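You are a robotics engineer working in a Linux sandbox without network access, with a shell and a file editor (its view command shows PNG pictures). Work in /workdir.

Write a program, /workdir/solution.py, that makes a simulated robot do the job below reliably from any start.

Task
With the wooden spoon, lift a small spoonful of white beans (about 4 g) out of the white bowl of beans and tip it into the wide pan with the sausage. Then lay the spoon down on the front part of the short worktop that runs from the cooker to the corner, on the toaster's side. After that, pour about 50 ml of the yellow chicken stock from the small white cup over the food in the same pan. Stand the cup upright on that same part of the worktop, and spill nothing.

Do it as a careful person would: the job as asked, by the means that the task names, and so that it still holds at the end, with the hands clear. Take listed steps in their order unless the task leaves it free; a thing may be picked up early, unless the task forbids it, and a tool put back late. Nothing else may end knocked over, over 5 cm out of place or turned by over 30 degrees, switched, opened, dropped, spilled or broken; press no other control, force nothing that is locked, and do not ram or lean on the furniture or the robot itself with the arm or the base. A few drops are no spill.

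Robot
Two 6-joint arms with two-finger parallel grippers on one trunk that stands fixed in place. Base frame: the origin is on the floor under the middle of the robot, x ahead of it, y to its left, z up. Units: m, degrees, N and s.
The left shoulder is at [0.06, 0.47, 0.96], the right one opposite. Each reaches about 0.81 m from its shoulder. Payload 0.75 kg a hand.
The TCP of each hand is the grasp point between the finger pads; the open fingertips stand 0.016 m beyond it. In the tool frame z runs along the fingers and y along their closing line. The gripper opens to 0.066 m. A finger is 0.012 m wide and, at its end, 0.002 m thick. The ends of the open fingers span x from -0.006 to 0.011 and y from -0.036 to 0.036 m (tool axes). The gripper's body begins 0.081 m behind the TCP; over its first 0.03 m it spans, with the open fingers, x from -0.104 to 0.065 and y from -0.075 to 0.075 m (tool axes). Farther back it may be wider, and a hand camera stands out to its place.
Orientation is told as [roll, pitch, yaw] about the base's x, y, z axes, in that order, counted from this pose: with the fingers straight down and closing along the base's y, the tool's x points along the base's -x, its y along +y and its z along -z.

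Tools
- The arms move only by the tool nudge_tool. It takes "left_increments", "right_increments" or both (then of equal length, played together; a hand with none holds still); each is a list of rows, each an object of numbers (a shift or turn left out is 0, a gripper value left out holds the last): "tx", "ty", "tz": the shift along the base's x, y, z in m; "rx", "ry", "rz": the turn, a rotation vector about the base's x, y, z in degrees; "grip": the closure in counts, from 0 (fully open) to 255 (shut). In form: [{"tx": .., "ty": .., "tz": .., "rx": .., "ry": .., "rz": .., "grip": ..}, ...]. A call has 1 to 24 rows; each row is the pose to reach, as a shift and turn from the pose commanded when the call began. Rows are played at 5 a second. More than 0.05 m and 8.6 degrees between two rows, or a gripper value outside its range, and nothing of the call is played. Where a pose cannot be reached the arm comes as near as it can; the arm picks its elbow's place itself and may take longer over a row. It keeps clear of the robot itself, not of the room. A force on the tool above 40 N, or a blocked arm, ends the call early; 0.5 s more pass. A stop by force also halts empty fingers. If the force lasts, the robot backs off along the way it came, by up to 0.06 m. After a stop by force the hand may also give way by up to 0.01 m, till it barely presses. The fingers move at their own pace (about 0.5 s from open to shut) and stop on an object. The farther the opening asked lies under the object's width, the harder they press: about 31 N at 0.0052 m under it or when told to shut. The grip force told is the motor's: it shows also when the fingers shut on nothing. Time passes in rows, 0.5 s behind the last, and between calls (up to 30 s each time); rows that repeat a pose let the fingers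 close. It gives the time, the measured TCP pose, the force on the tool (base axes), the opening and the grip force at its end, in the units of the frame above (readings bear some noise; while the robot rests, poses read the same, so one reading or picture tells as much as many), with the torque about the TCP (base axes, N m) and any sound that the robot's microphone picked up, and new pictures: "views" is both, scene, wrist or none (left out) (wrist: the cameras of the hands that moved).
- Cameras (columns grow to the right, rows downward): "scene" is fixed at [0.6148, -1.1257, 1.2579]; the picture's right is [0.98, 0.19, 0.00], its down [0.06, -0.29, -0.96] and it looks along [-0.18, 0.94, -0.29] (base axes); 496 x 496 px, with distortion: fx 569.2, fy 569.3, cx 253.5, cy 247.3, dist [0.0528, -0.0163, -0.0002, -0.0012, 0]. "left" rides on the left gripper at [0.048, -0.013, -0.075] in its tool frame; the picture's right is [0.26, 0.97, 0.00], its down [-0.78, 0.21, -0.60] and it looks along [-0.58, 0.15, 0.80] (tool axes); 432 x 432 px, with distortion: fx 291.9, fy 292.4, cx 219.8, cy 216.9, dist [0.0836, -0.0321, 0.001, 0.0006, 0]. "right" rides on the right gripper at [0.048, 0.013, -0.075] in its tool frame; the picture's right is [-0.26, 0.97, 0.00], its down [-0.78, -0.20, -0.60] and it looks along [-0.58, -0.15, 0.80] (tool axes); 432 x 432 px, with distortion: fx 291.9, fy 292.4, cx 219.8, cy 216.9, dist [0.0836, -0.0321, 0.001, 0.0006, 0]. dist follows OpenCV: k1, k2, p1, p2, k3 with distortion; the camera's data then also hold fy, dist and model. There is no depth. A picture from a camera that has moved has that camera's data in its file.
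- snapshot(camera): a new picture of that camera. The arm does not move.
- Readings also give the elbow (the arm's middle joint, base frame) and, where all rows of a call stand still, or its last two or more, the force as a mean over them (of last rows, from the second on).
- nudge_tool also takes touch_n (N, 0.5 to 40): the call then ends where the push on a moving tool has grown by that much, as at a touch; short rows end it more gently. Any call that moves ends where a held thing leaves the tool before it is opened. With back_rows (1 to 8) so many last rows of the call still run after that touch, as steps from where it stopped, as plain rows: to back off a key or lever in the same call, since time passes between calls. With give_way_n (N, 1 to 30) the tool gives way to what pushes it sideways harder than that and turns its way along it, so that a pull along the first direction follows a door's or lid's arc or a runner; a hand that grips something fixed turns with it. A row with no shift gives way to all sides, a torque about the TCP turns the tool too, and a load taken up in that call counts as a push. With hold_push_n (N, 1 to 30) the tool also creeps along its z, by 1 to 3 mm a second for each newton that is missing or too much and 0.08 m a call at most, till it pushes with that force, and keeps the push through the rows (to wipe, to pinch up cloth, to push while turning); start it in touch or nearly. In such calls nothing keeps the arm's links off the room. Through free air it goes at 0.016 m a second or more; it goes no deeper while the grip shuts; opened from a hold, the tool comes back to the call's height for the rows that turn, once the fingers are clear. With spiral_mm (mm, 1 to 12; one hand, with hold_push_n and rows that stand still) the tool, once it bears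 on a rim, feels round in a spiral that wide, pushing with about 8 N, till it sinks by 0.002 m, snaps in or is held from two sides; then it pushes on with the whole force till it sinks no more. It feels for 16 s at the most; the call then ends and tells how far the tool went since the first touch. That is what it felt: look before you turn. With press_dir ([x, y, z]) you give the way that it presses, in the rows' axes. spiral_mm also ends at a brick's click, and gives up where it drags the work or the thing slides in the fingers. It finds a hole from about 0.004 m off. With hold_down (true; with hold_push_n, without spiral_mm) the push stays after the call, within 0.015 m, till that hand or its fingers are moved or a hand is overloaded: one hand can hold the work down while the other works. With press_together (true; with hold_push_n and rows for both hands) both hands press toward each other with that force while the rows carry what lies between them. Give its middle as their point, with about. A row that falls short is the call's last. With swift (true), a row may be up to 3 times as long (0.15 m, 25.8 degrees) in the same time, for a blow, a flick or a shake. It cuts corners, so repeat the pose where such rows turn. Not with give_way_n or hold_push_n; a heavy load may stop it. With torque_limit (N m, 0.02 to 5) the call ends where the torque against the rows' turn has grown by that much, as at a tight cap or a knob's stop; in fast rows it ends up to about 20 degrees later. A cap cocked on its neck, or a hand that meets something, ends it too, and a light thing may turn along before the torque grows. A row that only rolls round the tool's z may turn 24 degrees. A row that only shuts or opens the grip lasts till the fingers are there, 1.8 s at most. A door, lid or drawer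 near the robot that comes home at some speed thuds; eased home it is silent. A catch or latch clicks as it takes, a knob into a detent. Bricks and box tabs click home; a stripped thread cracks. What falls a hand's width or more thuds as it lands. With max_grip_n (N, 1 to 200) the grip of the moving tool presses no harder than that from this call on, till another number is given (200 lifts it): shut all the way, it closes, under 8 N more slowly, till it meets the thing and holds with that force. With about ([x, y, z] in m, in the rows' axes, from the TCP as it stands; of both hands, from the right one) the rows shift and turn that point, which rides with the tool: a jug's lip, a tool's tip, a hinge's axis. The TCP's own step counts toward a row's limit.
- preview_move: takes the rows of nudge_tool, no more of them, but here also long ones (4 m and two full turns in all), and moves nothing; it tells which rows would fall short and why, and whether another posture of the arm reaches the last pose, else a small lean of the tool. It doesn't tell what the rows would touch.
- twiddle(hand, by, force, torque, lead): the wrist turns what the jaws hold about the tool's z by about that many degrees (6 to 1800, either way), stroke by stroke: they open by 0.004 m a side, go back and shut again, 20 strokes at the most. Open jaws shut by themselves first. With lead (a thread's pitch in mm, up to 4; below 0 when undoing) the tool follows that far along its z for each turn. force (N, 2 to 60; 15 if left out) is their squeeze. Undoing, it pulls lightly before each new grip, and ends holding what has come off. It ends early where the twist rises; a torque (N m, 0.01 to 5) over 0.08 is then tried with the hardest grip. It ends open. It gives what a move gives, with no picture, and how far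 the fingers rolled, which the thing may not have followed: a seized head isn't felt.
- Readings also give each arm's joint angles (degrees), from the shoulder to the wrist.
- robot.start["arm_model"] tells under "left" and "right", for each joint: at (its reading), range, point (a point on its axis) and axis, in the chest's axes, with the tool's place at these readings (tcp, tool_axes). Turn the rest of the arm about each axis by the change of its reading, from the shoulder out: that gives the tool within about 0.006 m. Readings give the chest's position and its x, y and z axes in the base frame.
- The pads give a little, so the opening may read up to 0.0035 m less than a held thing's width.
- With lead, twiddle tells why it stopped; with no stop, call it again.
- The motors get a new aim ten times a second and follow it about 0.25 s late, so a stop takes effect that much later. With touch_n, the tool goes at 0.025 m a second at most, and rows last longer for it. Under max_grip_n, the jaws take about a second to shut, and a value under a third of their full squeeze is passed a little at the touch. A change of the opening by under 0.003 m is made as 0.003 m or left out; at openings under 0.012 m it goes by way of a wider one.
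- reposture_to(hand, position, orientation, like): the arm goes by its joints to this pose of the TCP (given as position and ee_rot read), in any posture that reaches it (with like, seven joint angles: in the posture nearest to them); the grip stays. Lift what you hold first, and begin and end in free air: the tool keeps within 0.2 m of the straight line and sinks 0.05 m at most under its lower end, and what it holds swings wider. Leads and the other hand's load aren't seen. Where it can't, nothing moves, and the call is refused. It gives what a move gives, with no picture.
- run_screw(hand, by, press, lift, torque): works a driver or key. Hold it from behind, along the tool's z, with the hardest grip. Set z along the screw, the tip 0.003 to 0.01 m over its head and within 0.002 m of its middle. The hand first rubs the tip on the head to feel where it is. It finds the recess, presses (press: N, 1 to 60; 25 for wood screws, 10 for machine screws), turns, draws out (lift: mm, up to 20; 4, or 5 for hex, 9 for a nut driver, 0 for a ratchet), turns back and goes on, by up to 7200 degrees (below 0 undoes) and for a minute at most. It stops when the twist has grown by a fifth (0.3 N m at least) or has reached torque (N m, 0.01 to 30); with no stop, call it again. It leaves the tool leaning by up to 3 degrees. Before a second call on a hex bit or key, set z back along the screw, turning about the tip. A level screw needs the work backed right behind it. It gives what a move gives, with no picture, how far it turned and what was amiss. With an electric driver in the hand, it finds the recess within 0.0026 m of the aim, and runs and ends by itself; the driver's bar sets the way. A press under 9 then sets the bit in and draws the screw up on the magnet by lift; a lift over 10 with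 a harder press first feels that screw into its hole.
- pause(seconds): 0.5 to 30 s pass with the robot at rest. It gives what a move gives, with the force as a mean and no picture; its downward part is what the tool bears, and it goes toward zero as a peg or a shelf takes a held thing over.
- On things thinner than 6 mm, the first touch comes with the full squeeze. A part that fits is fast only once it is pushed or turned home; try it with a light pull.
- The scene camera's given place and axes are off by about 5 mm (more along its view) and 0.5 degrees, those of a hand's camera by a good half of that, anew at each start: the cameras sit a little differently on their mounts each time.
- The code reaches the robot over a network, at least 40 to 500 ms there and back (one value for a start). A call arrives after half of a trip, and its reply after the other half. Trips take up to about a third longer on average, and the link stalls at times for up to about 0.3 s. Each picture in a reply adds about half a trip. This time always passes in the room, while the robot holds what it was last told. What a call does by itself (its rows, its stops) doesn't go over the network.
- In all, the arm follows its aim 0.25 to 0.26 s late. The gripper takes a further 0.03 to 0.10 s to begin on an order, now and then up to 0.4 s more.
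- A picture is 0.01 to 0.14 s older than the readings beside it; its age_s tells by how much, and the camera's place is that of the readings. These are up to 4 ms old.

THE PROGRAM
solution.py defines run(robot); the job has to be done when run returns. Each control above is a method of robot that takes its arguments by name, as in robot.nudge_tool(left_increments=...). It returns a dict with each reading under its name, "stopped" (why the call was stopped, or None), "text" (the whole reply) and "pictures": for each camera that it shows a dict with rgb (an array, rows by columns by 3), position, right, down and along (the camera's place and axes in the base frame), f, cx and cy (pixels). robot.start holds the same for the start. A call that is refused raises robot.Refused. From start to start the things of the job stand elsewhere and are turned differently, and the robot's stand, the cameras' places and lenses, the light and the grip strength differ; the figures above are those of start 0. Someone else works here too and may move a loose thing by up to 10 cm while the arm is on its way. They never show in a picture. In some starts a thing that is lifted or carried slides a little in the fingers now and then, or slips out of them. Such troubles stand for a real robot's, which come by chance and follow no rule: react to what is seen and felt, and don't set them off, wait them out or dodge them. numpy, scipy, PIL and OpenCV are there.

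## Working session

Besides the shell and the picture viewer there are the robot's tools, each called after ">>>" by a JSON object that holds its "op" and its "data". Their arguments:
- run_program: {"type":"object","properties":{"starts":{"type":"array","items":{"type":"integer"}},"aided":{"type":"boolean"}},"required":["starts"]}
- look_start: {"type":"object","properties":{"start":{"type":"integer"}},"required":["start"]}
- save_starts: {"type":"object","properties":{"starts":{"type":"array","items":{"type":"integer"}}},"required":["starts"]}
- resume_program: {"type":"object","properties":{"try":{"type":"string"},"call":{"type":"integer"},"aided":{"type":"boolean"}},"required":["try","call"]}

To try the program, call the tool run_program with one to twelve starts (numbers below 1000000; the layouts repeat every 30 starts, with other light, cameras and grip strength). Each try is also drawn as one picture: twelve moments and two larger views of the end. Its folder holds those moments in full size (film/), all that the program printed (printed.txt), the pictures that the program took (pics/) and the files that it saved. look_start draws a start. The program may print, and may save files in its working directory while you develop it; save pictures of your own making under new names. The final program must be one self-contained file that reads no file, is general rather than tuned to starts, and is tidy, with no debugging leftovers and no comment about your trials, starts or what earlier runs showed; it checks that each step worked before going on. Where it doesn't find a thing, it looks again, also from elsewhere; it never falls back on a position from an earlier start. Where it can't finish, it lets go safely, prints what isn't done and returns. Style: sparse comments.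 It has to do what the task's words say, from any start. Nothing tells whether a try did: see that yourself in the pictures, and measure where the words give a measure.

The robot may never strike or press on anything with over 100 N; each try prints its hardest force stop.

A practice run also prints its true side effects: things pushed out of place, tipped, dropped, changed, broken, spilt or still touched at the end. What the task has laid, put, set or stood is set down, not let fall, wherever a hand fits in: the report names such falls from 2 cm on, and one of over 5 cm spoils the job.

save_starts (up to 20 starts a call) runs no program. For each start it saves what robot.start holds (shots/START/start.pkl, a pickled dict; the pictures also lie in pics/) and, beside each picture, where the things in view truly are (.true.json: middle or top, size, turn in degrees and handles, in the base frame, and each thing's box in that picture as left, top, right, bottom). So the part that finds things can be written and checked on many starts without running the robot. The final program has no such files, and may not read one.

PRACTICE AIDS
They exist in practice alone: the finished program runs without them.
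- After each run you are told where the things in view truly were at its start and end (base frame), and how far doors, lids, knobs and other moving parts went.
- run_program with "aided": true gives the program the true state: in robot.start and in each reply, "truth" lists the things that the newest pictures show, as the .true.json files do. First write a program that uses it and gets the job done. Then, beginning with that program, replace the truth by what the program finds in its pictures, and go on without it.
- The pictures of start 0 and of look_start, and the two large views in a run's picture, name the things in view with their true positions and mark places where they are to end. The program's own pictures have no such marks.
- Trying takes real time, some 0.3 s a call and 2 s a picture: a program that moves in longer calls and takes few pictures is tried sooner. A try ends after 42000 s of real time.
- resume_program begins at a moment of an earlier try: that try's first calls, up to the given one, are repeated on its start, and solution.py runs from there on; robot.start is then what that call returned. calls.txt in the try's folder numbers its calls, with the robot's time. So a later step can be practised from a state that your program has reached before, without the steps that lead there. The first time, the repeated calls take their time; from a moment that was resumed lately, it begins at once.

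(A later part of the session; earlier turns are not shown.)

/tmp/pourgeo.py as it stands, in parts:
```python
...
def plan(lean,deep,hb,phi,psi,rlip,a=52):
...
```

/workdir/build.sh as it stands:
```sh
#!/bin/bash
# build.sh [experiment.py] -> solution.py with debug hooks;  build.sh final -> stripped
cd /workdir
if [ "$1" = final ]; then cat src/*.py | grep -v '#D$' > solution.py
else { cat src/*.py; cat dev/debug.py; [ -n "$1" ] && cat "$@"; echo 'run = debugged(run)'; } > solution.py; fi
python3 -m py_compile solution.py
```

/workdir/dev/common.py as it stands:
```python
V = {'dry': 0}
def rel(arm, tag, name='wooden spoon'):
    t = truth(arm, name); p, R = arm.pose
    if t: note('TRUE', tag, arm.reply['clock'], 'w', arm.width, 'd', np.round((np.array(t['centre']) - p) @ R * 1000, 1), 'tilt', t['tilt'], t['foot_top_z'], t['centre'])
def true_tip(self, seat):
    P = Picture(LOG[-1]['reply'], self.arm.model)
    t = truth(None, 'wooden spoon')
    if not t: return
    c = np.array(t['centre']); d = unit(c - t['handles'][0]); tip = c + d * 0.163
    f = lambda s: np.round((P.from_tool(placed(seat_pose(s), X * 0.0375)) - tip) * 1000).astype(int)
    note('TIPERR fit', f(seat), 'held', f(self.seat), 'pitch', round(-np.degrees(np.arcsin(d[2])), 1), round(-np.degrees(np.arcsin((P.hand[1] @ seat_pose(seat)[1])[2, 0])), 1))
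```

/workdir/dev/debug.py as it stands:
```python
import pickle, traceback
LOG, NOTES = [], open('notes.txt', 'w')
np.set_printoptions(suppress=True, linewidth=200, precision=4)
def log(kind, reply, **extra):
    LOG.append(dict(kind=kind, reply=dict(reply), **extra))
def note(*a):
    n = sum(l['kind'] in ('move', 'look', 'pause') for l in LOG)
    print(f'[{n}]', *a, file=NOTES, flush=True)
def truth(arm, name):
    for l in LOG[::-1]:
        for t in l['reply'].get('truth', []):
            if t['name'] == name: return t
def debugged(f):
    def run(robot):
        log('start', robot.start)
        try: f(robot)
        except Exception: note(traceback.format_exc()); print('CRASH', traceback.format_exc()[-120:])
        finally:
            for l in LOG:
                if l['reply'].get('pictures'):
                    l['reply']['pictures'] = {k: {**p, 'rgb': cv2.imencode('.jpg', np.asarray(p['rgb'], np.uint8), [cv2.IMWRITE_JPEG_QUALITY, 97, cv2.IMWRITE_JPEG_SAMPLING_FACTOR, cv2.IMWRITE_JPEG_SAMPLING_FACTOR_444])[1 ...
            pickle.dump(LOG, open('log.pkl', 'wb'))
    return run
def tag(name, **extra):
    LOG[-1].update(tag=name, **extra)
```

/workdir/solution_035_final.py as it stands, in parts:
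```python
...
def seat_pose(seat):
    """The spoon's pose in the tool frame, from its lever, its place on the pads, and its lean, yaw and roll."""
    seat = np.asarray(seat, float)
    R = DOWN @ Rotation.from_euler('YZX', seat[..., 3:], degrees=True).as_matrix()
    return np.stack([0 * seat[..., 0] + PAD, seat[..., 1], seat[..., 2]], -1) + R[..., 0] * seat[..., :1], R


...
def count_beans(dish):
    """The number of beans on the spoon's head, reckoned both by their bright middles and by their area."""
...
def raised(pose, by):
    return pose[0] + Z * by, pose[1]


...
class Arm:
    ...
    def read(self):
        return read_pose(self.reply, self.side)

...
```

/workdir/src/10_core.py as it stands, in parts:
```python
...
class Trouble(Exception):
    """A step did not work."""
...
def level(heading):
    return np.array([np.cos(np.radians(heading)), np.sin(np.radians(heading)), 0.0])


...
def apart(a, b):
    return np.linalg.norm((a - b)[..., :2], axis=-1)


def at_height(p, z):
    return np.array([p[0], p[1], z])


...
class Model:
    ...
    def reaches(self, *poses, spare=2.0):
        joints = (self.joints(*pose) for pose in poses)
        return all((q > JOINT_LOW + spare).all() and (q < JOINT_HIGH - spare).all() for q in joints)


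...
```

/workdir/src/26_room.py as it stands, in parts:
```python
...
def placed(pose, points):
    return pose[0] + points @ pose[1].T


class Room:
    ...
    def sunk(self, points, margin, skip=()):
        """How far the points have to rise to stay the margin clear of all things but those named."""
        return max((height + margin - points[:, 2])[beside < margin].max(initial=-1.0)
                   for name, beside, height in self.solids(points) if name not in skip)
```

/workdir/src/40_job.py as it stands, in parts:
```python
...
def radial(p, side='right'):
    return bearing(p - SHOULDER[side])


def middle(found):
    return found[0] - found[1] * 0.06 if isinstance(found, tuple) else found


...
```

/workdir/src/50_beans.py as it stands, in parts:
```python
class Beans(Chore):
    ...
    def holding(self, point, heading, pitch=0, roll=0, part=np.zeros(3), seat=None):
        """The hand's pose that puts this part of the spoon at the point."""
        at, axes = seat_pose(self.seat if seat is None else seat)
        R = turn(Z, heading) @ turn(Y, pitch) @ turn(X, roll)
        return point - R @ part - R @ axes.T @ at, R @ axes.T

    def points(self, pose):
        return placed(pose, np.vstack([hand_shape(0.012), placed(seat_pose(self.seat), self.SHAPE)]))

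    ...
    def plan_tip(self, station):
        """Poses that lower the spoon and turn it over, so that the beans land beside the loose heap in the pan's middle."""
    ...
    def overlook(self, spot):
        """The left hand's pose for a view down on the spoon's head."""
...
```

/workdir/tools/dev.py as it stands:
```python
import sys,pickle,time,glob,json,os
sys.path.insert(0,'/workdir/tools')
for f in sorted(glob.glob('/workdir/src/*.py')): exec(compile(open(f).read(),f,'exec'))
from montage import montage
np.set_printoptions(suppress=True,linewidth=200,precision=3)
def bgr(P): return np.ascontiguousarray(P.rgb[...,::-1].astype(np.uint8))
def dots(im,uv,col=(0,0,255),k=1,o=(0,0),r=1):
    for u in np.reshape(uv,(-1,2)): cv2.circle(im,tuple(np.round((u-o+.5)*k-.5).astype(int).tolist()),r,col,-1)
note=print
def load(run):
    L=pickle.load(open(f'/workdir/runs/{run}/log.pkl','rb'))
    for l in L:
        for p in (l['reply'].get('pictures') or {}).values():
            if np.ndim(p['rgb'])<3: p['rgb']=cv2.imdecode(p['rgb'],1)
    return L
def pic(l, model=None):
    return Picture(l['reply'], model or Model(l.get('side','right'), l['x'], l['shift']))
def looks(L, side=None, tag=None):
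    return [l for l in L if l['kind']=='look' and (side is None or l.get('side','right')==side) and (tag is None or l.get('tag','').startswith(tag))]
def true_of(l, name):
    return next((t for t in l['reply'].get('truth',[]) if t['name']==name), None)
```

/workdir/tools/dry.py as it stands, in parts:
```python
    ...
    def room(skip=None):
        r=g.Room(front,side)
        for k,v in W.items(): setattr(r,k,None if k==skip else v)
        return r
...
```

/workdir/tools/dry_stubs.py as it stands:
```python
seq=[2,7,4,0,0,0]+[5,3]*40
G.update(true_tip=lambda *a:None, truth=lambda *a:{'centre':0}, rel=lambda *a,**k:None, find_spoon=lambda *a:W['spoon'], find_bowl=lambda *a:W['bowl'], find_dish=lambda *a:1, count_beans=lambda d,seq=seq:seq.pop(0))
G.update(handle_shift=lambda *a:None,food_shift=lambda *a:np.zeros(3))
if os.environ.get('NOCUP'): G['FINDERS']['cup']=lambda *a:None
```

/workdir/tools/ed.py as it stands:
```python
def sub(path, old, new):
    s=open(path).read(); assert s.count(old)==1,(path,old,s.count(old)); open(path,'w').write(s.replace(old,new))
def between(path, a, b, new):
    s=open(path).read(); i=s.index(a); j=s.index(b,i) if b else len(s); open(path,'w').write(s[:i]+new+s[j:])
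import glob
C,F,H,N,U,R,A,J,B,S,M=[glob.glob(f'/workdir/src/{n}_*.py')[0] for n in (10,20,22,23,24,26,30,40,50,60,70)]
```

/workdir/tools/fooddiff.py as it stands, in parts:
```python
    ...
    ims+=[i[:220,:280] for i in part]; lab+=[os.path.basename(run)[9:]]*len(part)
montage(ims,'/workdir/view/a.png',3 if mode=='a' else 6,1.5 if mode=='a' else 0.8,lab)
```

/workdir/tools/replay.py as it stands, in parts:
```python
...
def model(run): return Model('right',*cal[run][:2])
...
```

```bash
cd /workdir && cp src/50_beans.py /tmp/new_beans.py && cp src_bak_037/50_beans.py src/50_beans.py && ./build.sh dev/common.py && OMP_NUM_THREADS=1 python3 tools/dry.py '[19,23,24,2,3,16]' '[3]' 'SETBACK|TIP |WORLD|PLAN'; cp /tmp/new_beans.py src/50_beans.py
```

```text
19.3 ok  ['Not done: pour the stock, stand the cup on the worktop (the pan is out of reach).'] WORLD {'spoon': [0.046, -0.092], 'bowl': [0.181, -0.292], 'cup': [0.176, -0.158], 'pan': [0.201, 0.321]} 0.35 -0.135 TIP [40.0, 0.0, -1.0, 0.05, 1.02] SETBACK the pan is out of reach [('serve', 1749), ('pour', 1685), ('bring', 1673), ('plan_pour', 1653)]
23.3 ok  ['Not done: pour the stock, stand the cup on the worktop (the pan is out of reach).'] WORLD {'spoon': [0.046, -0.092], 'bowl': [0.18, -0.384], 'cup': [0.185, -0.22], 'pan': [0.188, 0.326]} 0.35 -0.135 TIP [40.0, 0.0, -1.0, 0.06, 1.02] SETBACK the pan is out of reach [('serve', 1749), ('pour', 1685), ('bring', 1673), ('plan_pour', 1653)]
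24.3 ok  ['Not done: pour the stock, stand the cup on the worktop (the pan is out of reach).'] WORLD {'spoon': [0.046, -0.092], 'bowl': [0.188, -0.247], 'cup': [0.15, -0.09], 'pan': [0.297, 0.279]} 0.3 -0.135 TIP [20.0, 0.0, 1.0, 0.07, 1.04] SETBACK the pan is out of reach [('serve', 1749), ('pour', 1685), ('bring', 1673), ('plan_pour', 1653)]
2.3 ok   WORLD {'spoon': [0.046, -0.092], 'bowl': [0.178, -0.418], 'cup': [0.193, -0.145], 'pan': [0.278, 0.237]} 0.3 -0.135 TIP [40.0, 15.0, -1.0, 0.07, 1.01] PLAN final 70.095 off 0.101 heading -10.0 [1.045, 1.037, 1.037]
3.3 ok   WORLD {'spoon': [0.046, -0.092], 'bowl': [0.178, -0.305], 'cup': [0.225, -0.13], 'pan': [0.219, 0.301]} 0.3 -0.135 TIP [40.0, 0.0, -1.0, 0.01, 1.03] PLAN final 70.095 off 0.101 heading -10.0 [1.045, 1.037, 1.037]
16.3 ok   WORLD {'spoon': [0.046, -0.092], 'bowl': [0.194, -0.282], 'cup': [0.209, -0.159], 'pan': [0.248, 0.237]} 0.35 -0.135 TIP [0.0, 0.0, 1.0, 0.09, 1.01] PLAN final 70.095 off 0.106 heading -10.0 [1.051, 1.041, 1.037]
6 runs 3 bad; rows 1193.0 calls 238.0
```

```bash
cd /workdir && cat > /tmp/e.py <<'EOF'
exec(open('/workdir/tools/ed.py').read())
between(B,"    def plan_tip(self, station):","    def overlook(self, spot):",'''    def plan_tip(self, station):
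        """Poses that lower the spoon and turn it over, so that the beans land beside the loose heap in the pan's middle."""
        pan, out, plans = self.room.pan, radial(station), []
        shares = [(s, 0) for s in (0.25, 0.5, 0.75, 1)] + [(1, s) for s in np.linspace(0.2, 1, 5)]
        for around, aside, pitch, side in product(range(100, 201, 10), (0, 20, 40), (0, 11, 22), (1, -1)):
            head = at_height(pan + level(out - side * around) * 0.118 - level(out - side * (aside + 90 - pitch)) * 0.036, 0.97)
            poses = [self.holding(station + (head - station) * s, out - side * aside * s, pitch * s, side * 70 * roll)
                     for s, roll in shares]
            poses = [raised(pose, max(0, self.room.sunk(self.points(pose), 0.018))) for pose in poses]
            if apart(head, pan) < 0.125 and self.arm.model.reaches(*poses):
                height = np.mean([placed(pose, seat_pose(self.seat)[0])[2] for pose in poses[-4:]])
                plans.append((height + 0.5 * apart(head, pan) + 0.0001 * aside, poses))
                plans[-1] += ((around, aside, pitch, side, apart(head, pan) * 100, height * 100),)  #D
        if not plans:
            raise Trouble('the pan is out of reach')
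        note('TIP', len(plans), np.round(min(plans, key=lambda plan: plan[0])[2], 1).tolist())  #D
        return min(plans, key=lambda plan: plan[0])[1]

''')
EOF
python3 /tmp/e.py && ./build.sh dev/common.py && time OMP_NUM_THREADS=1 python3 tools/dry.py 'range(30)' '[0]' 'SETBACK|TIP ';  OMP_NUM_THREADS=1 python3 tools/dry.py '[0,15,16,19,23,24,25]' '[1,2,4,5,6,8]' 'SETBACK|TIP '
```

```text
0 ok   TIP 20 [140.0, 0.0, 0.0, 1.0, 9.9, 101.6]
1,2,7 ok   TIP 47 [150.0, 20.0, 11.0, 1.0, 9.9, 100.9]
3,9 ok   TIP 48 [150.0, 20.0, 11.0, 1.0, 9.9, 100.9]
4 ok   TIP 168 [110.0, 40.0, 22.0, 1.0, 8.2, 98.3]
5,12 ok   TIP 50 [150.0, 20.0, 11.0, 1.0, 9.9, 100.9]
6 ok   TIP 158 [110.0, 20.0, 22.0, 1.0, 8.6, 98.6]
8 ok   TIP 110 [120.0, 20.0, 11.0, 1.0, 8.5, 100.4]
10 ok   TIP 60 [140.0, 20.0, 11.0, 1.0, 9.4, 100.4]
11 ok   TIP 76 [130.0, 20.0, 11.0, 1.0, 8.9, 100.7]
13,18 ok   TIP 49 [150.0, 20.0, 11.0, 1.0, 9.9, 100.9]
14 ok   TIP 101 [130.0, 20.0, 11.0, 1.0, 8.9, 100.4]
15 ok   TIP 33 [160.0, 20.0, 11.0, -1.0, 10.5, 102.8]
16 ok   TIP 23 [140.0, 0.0, 0.0, 1.0, 9.9, 101.6]
17 ok   TIP 108 [120.0, 20.0, 11.0, 1.0, 8.5, 100.4]
19 ok   TIP 42 [130.0, 0.0, 0.0, 1.0, 9.3, 102.0]
20 ok   TIP 123 [110.0, 20.0, 11.0, 1.0, 8.3, 100.3]
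21 ok   TIP 166 [100.0, 20.0, 22.0, 1.0, 8.3, 98.5]
22 ok   TIP 121 [110.0, 20.0, 11.0, 1.0, 8.3, 100.3]
23 ok   TIP 28 [140.0, 0.0, 0.0, 1.0, 9.9, 101.6]
24 ok   TIP 22 [160.0, 0.0, 11.0, -1.0, 11.8, 103.1]
25 ok   TIP 25 [140.0, 0.0, 0.0, 1.0, 9.9, 101.6]
26 ok   TIP 157 [130.0, 40.0, 22.0, 1.0, 8.6, 98.6]
27 ok   TIP 46 [150.0, 20.0, 11.0, 1.0, 9.9, 100.9]
28 ok   TIP 136 [130.0, 20.0, 22.0, 1.0, 9.4, 99.4]
29 ok   TIP 70 [130.0, 20.0, 11.0, 1.0, 8.9, 100.4]
30 runs 0 bad; rows 1042.0 calls 173.0
0.1 ok   TIP 19 [140.0, 0.0, 0.0, 1.0, 9.9, 101.6]
15.1 ok   TIP 35 [170.0, 20.0, 11.0, 1.0, 11.2, 102.1]
16.1,23.1,23.4,0.5,23.6,25.8 ok   TIP 23 [140.0, 0.0, 0.0, 1.0, 9.9, 101.6]
19.1,19.5,19.6 ok   TIP 37 [130.0, 0.0, 0.0, 1.0, 9.3, 102.0]
24.1 ok   TIP 20 [160.0, 0.0, 11.0, -1.0, 11.8, 103.1]
25.1,23.8 ok   TIP 25 [140.0, 0.0, 0.0, 1.0, 9.9, 101.6]
0.2 ok   TIP 28 [140.0, 0.0, 0.0, 1.0, 9.9, 101.6]
15.2 ok   TIP 34 [170.0, 20.0, 11.0, 1.0, 11.2, 102.1]
16.2,25.6 ok   TIP 23 [150.0, 0.0, 0.0, 1.0, 10.5, 101.6]
19.2 ok   TIP 36 [150.0, 0.0, 0.0, 1.0, 10.5, 101.6]
23.2 ok (0.176, ['persist', 'serve', 'take', 'go'])  TIP 24 [140.0, 0.0, 0.0, 1.0, 9.9, 101.6]
24.2 ok   TIP 16 [170.0, 0.0, 11.0, -1.0, 12.4, 102.8]
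25.2,16.4 ok   TIP 24 [140.0, 0.0, 0.0, 1.0, 9.9, 101.6]
0.4 ok   TIP 15 [140.0, 0.0, 0.0, 1.0, 9.9, 101.6]
15.4 ok   TIP 36 [170.0, 20.0, 11.0, 1.0, 11.2, 102.1]
19.4 ok   TIP 34 [130.0, 0.0, 0.0, 1.0, 9.3, 102.0]
24.4,24.8 ok   TIP 21 [160.0, 0.0, 11.0, -1.0, 11.8, 103.1]
25.4,0.6,0.8 ok   TIP 20 [140.0, 0.0, 0.0, 1.0, 9.9, 101.6]
15.5 ok   TIP 37 [160.0, 20.0, 11.0, 1.0, 10.5, 102.0]
16.5,25.5 ok   TIP 26 [140.0, 0.0, 0.0, 1.0, 9.9, 101.6]
23.5 ok   TIP 16 [140.0, 0.0, 0.0, 1.0, 9.9, 101.6]
24.5 ok   TIP 19 [160.0, 0.0, 11.0, -1.0, 11.8, 103.1]
15.6 ok   TIP 29 [170.0, 20.0, 11.0, -1.0, 11.2, 102.6]
16.6 ok   TIP 27 [140.0, 0.0, 0.0, 1.0, 9.9, 101.6]
24.6 ok   TIP 18 [160.0, 0.0, 11.0, -1.0, 11.8, 103.1]
15.8 ok   TIP 31 [160.0, 20.0, 11.0, -1.0, 10.5, 102.8]
16.8 ok   TIP 22 [140.0, 0.0, 0.0, 1.0, 9.9, 101.6]
19.8 ok   TIP 32 [130.0, 0.0, 0.0, 1.0, 9.3, 102.0]
42 runs 1 bad; rows 1050.0 calls 172.0
real	0m28.143s
user	0m53.860s
sys	0m0.374s
```

```bash
cd /workdir && cat tools/dishes.py; cat src/23_count.py; for r in runs/037*; do echo $r $(wc -l < $r/calls.txt) $(ls $r/pics/*_left.png | wc -l) $(tail -1 $r/printed.txt); done; head -5 runs/037_start167/calls.txt
```

```text
exec(open('/workdir/tools/dev.py').read())
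note=lambda *a:None
class Shot(Picture):
    def __init__(s,f):
        s.lens=j=json.load(open(f[:-3]+'json')); s.rgb=cv2.imread(f)[...,::-1].astype(np.float32)
        s.eye=np.array(j['position']); s.axes=Rotation.from_matrix(np.array([j['right'],j['down'],j['along']]).T).as_matrix()
if __name__=='__main__':
    path='/workdir/sets/dishes.pkl'; D=pickle.load(open(path,'rb')) if os.path.exists(path) else {}
    for run in [r for a in sys.argv[1:] for r in sorted(glob.glob(f'/workdir/runs/{a}*'))]:
        for f in sorted(glob.glob(run+'/pics/*_left.png'))[1:]:
            key=os.path.basename(run).replace('_start','/')+'/'+os.path.basename(f)[:3]
            P=Shot(f)
            if P.lens['down'][2]>0.2 or key in D: continue
            head=P.on_plane([[215,180]],1.04)[0]
            D[key]=find_dish(P,head,turn(Z,radial(head)))
    pickle.dump(D,open(path,'wb')); print(len(D),sum(d is None for d in D.values()))


DISH = Grid(-0.044, 0.044, -0.032, 0.032, 0.0005)
BEAN_AREA, OVERLAP = 1.15e-4, 0.035


def find_dish(picture, head, axes):
    """The spoon's head as seen from straight above, or None."""
    r, _, b = np.moveaxis(cv2.GaussianBlur(picture.rgb, (0, 0), 0.8), 2, 0)
    image = (r - b) / np.percentile(r - b, 99)
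    t = np.radians(np.linspace(-160, 160, 60))

    def outline(v):
        return [picture.project(v[..., None, :3] + head_rim(t + d) @ axes.T @ turn(Z, -v.flat[3])) for d in (0, 0.01)]

    def fit(yaw):
        places = lattice(np.r_[head, yaw], (0.06, 0.06, 0.025, 0), (41, 41, 4, 1))
        on, ahead = outline(places)
        inside = cv2.remap(image, (0.7 * on + 0.3 * on.mean(1, keepdims=True)).astype(np.float32), None, cv2.INTER_LINEAR)
        place = places[(np.clip(contrast(image, on, ahead, 3), -0.1, 0.3) + 0.2 * inside).sum(1).argmax()]
        place, good = fit_outline(image, outline, place, np.array([0.004, 0.004, 0.01, 4]), (6, 4, 3), 0.03)
        return place, good.mean()

    place, seen = max(map(fit, (0, -10, 10)), key=lambda found: found[1])
    note('dish', np.round(place - np.r_[head, 0], 3), seen)  #D
    if seen < 0.55:
        return None
    return picture.sample(picture.rgb, place[:3] + DISH.points(0.0035) @ (turn(Z, place[3]) @ axes).T)


def count_beans(dish):
    """The number of beans on the spoon's head, reckoned both by their bright middles and by their area."""
    x, y = np.moveaxis(DISH.xy / [HEAD_LENGTH / 2, HEAD_WIDTH / 2], 2, 0)
    out = np.hypot(x, y / (1 + 0.115 * x))
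    r, _, b = np.moveaxis(cv2.GaussianBlur(dish, (0, 0), 1.5) + 6, 2, 0)
    pale = np.log(b / r)
    pale -= np.percentile(pale[out < 0.9], 30)
    beans = grow(shrink((pale > 0.25) & (b > 1.1 * np.percentile(b[out < 0.9], 30)) & (out < 1.0) & (x > -0.8), 7), 7)
    bumps = (cv2.GaussianBlur(np.log(b), (0, 0), 4) - cv2.GaussianBlur(np.log(b), (0, 0), 9) > 0.24) & (out < 0.92)
    beans = np.any([np.zeros_like(beans)] + [blob for blob in blobs(beans, 160) if bumps[blob].any()], 0)
    relief = b * beans / np.percentile(b[beans], 90) if beans.any() else 0 * b
    relief = cv2.GaussianBlur(relief, (0, 0), 5) - cv2.GaussianBlur(relief, (0, 0), 9)
    middles = (relief >= cv2.dilate(relief, cv2.getStructuringElement(cv2.MORPH_ELLIPSE, (19, 19)))) & (relief > 0.04) & beans
    note('beans', middles.sum(), round(beans.sum() * DISH.step ** 2 / BEAN_AREA, 1))  #D
    count_beans.masks = beans, middles  #D
    return (1 + OVERLAP) * (middles.sum() + beans.sum() * DISH.step ** 2 / BEAN_AREA) / 2
runs/037_start161 290 12 4 beans and 55 ml of stock went into the pan.
runs/037_start162 409 17 3 beans and 48 ml of stock went into the pan.
runs/037_start163 157 8 4 beans and 51 ml of stock went into the pan.
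runs/037_start164 175 8 4 beans and 51 ml of stock went into the pan.
runs/037_start165 445 15 4 beans and 50 ml of stock went into the pan.
runs/037_start166 163 7 4 beans and 49 ml of stock went into the pan.
runs/037_start167 600 16 3 beans and 51 ml of stock went into the pan.
runs/037_start168 258 11 4 beans and 52 ml of stock went into the pan.
runs/037_start169 359 13 4 beans and 52 ml of stock went into the pan.
runs/037_start170 191 10 4 beans and 49 ml of stock went into the pan.
runs/037_start171 146 7 4 beans and 53 ml of stock went into the pan.
runs/037_start172 142 7 Not done: pour the stock, stand the cup on the worktop (a pose is out of reach).
1 1.2 s nudge_tool
2 1.4 s snapshot
3 3.7 s nudge_tool
4 3.9 s snapshot
5 5.7 s nudge_tool
```

```bash
cd /workdir && OMP_NUM_THREADS=1 python3 tools/dishes.py 037 && cat > tools/dishrows.py <<'EOF'
__name__='x'
exec(open('/workdir/tools/dishes.py').read())
D=pickle.load(open('/workdir/sets/dishes.pkl','rb')); rows={}
for k,d in D.items():
    if k.startswith(sys.argv[1]):
        if d is None: im=np.zeros((110,80,3),np.uint8)
        else:
            im=cv2.resize(np.clip(np.rot90(d)[...,::-1]*230/np.percentile(d,99.5),0,255).astype(np.uint8),(80,110),interpolation=cv2.INTER_AREA).copy()
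            cv2.putText(im,f'{count_beans(d):.1f}',(2,106),0,0.45,(0,255,255),1); cv2.putText(im,k[4:],(0,10),0,0.35,(0,255,0),1)
        rows.setdefault(k[:7],[]).append(im)
n=max(map(len,rows.values()))
cv2.imwrite('/workdir/view/a.png',np.vstack([np.hstack(r+[0*r[0]]*(n-len(r))) for r in rows.values()]))
EOF
python3 tools/dishrows.py 037
```

```text
298 1
```

View /workdir/view/a.png

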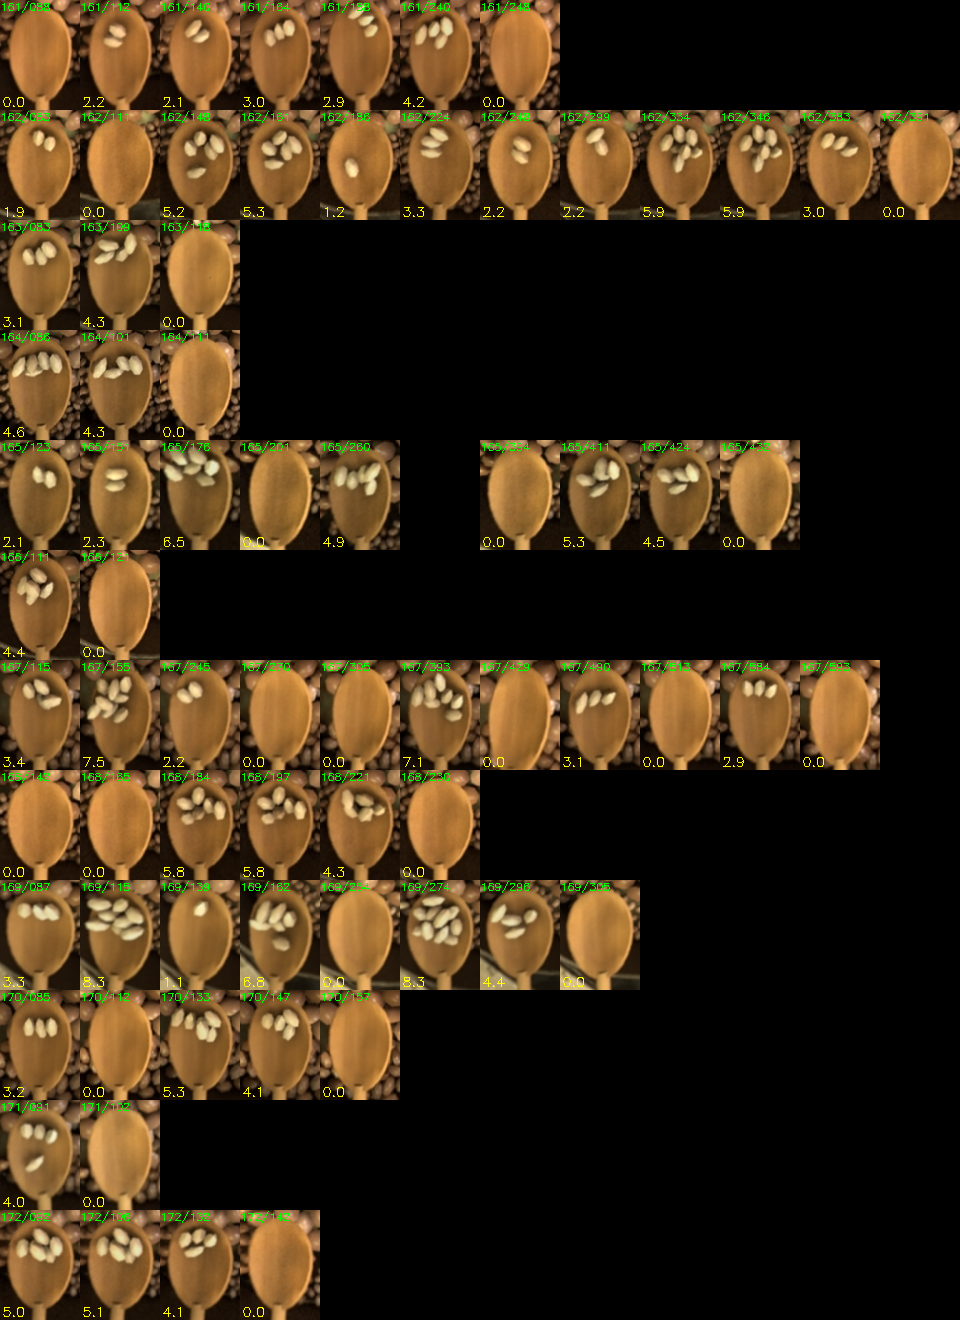

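```bash
cd /workdir && ./build.sh final && cp -r src src_bak_038 && grep -nE '\b(note|tag|rel|log|true_tip)\(|\bV\b|traceback|#D' solution.py | grep -v 'np.log' ; python3 - <<'EOF'
import ast,re
s=open('/workdir/solution.py').read(); t=ast.parse(s)
names=[n.name for n in ast.walk(t) if isinstance(n,(ast.FunctionDef,ast.ClassDef))]+[x.id for n in ast.walk(t) if isinstance(n,ast.Assign) for tg in n.targets for x in ast.walk(tg) if isinstance(x,ast.Name)]
print([n for n in set(names) if len(re.findall(r'\b'+n+r'\b',s))<2], len(s.split('\n')))
EOF
python3 -m pyflakes solution.py 2>&1 | head
```

```text
[] 1755
python3.13: No module named pyflakes
```

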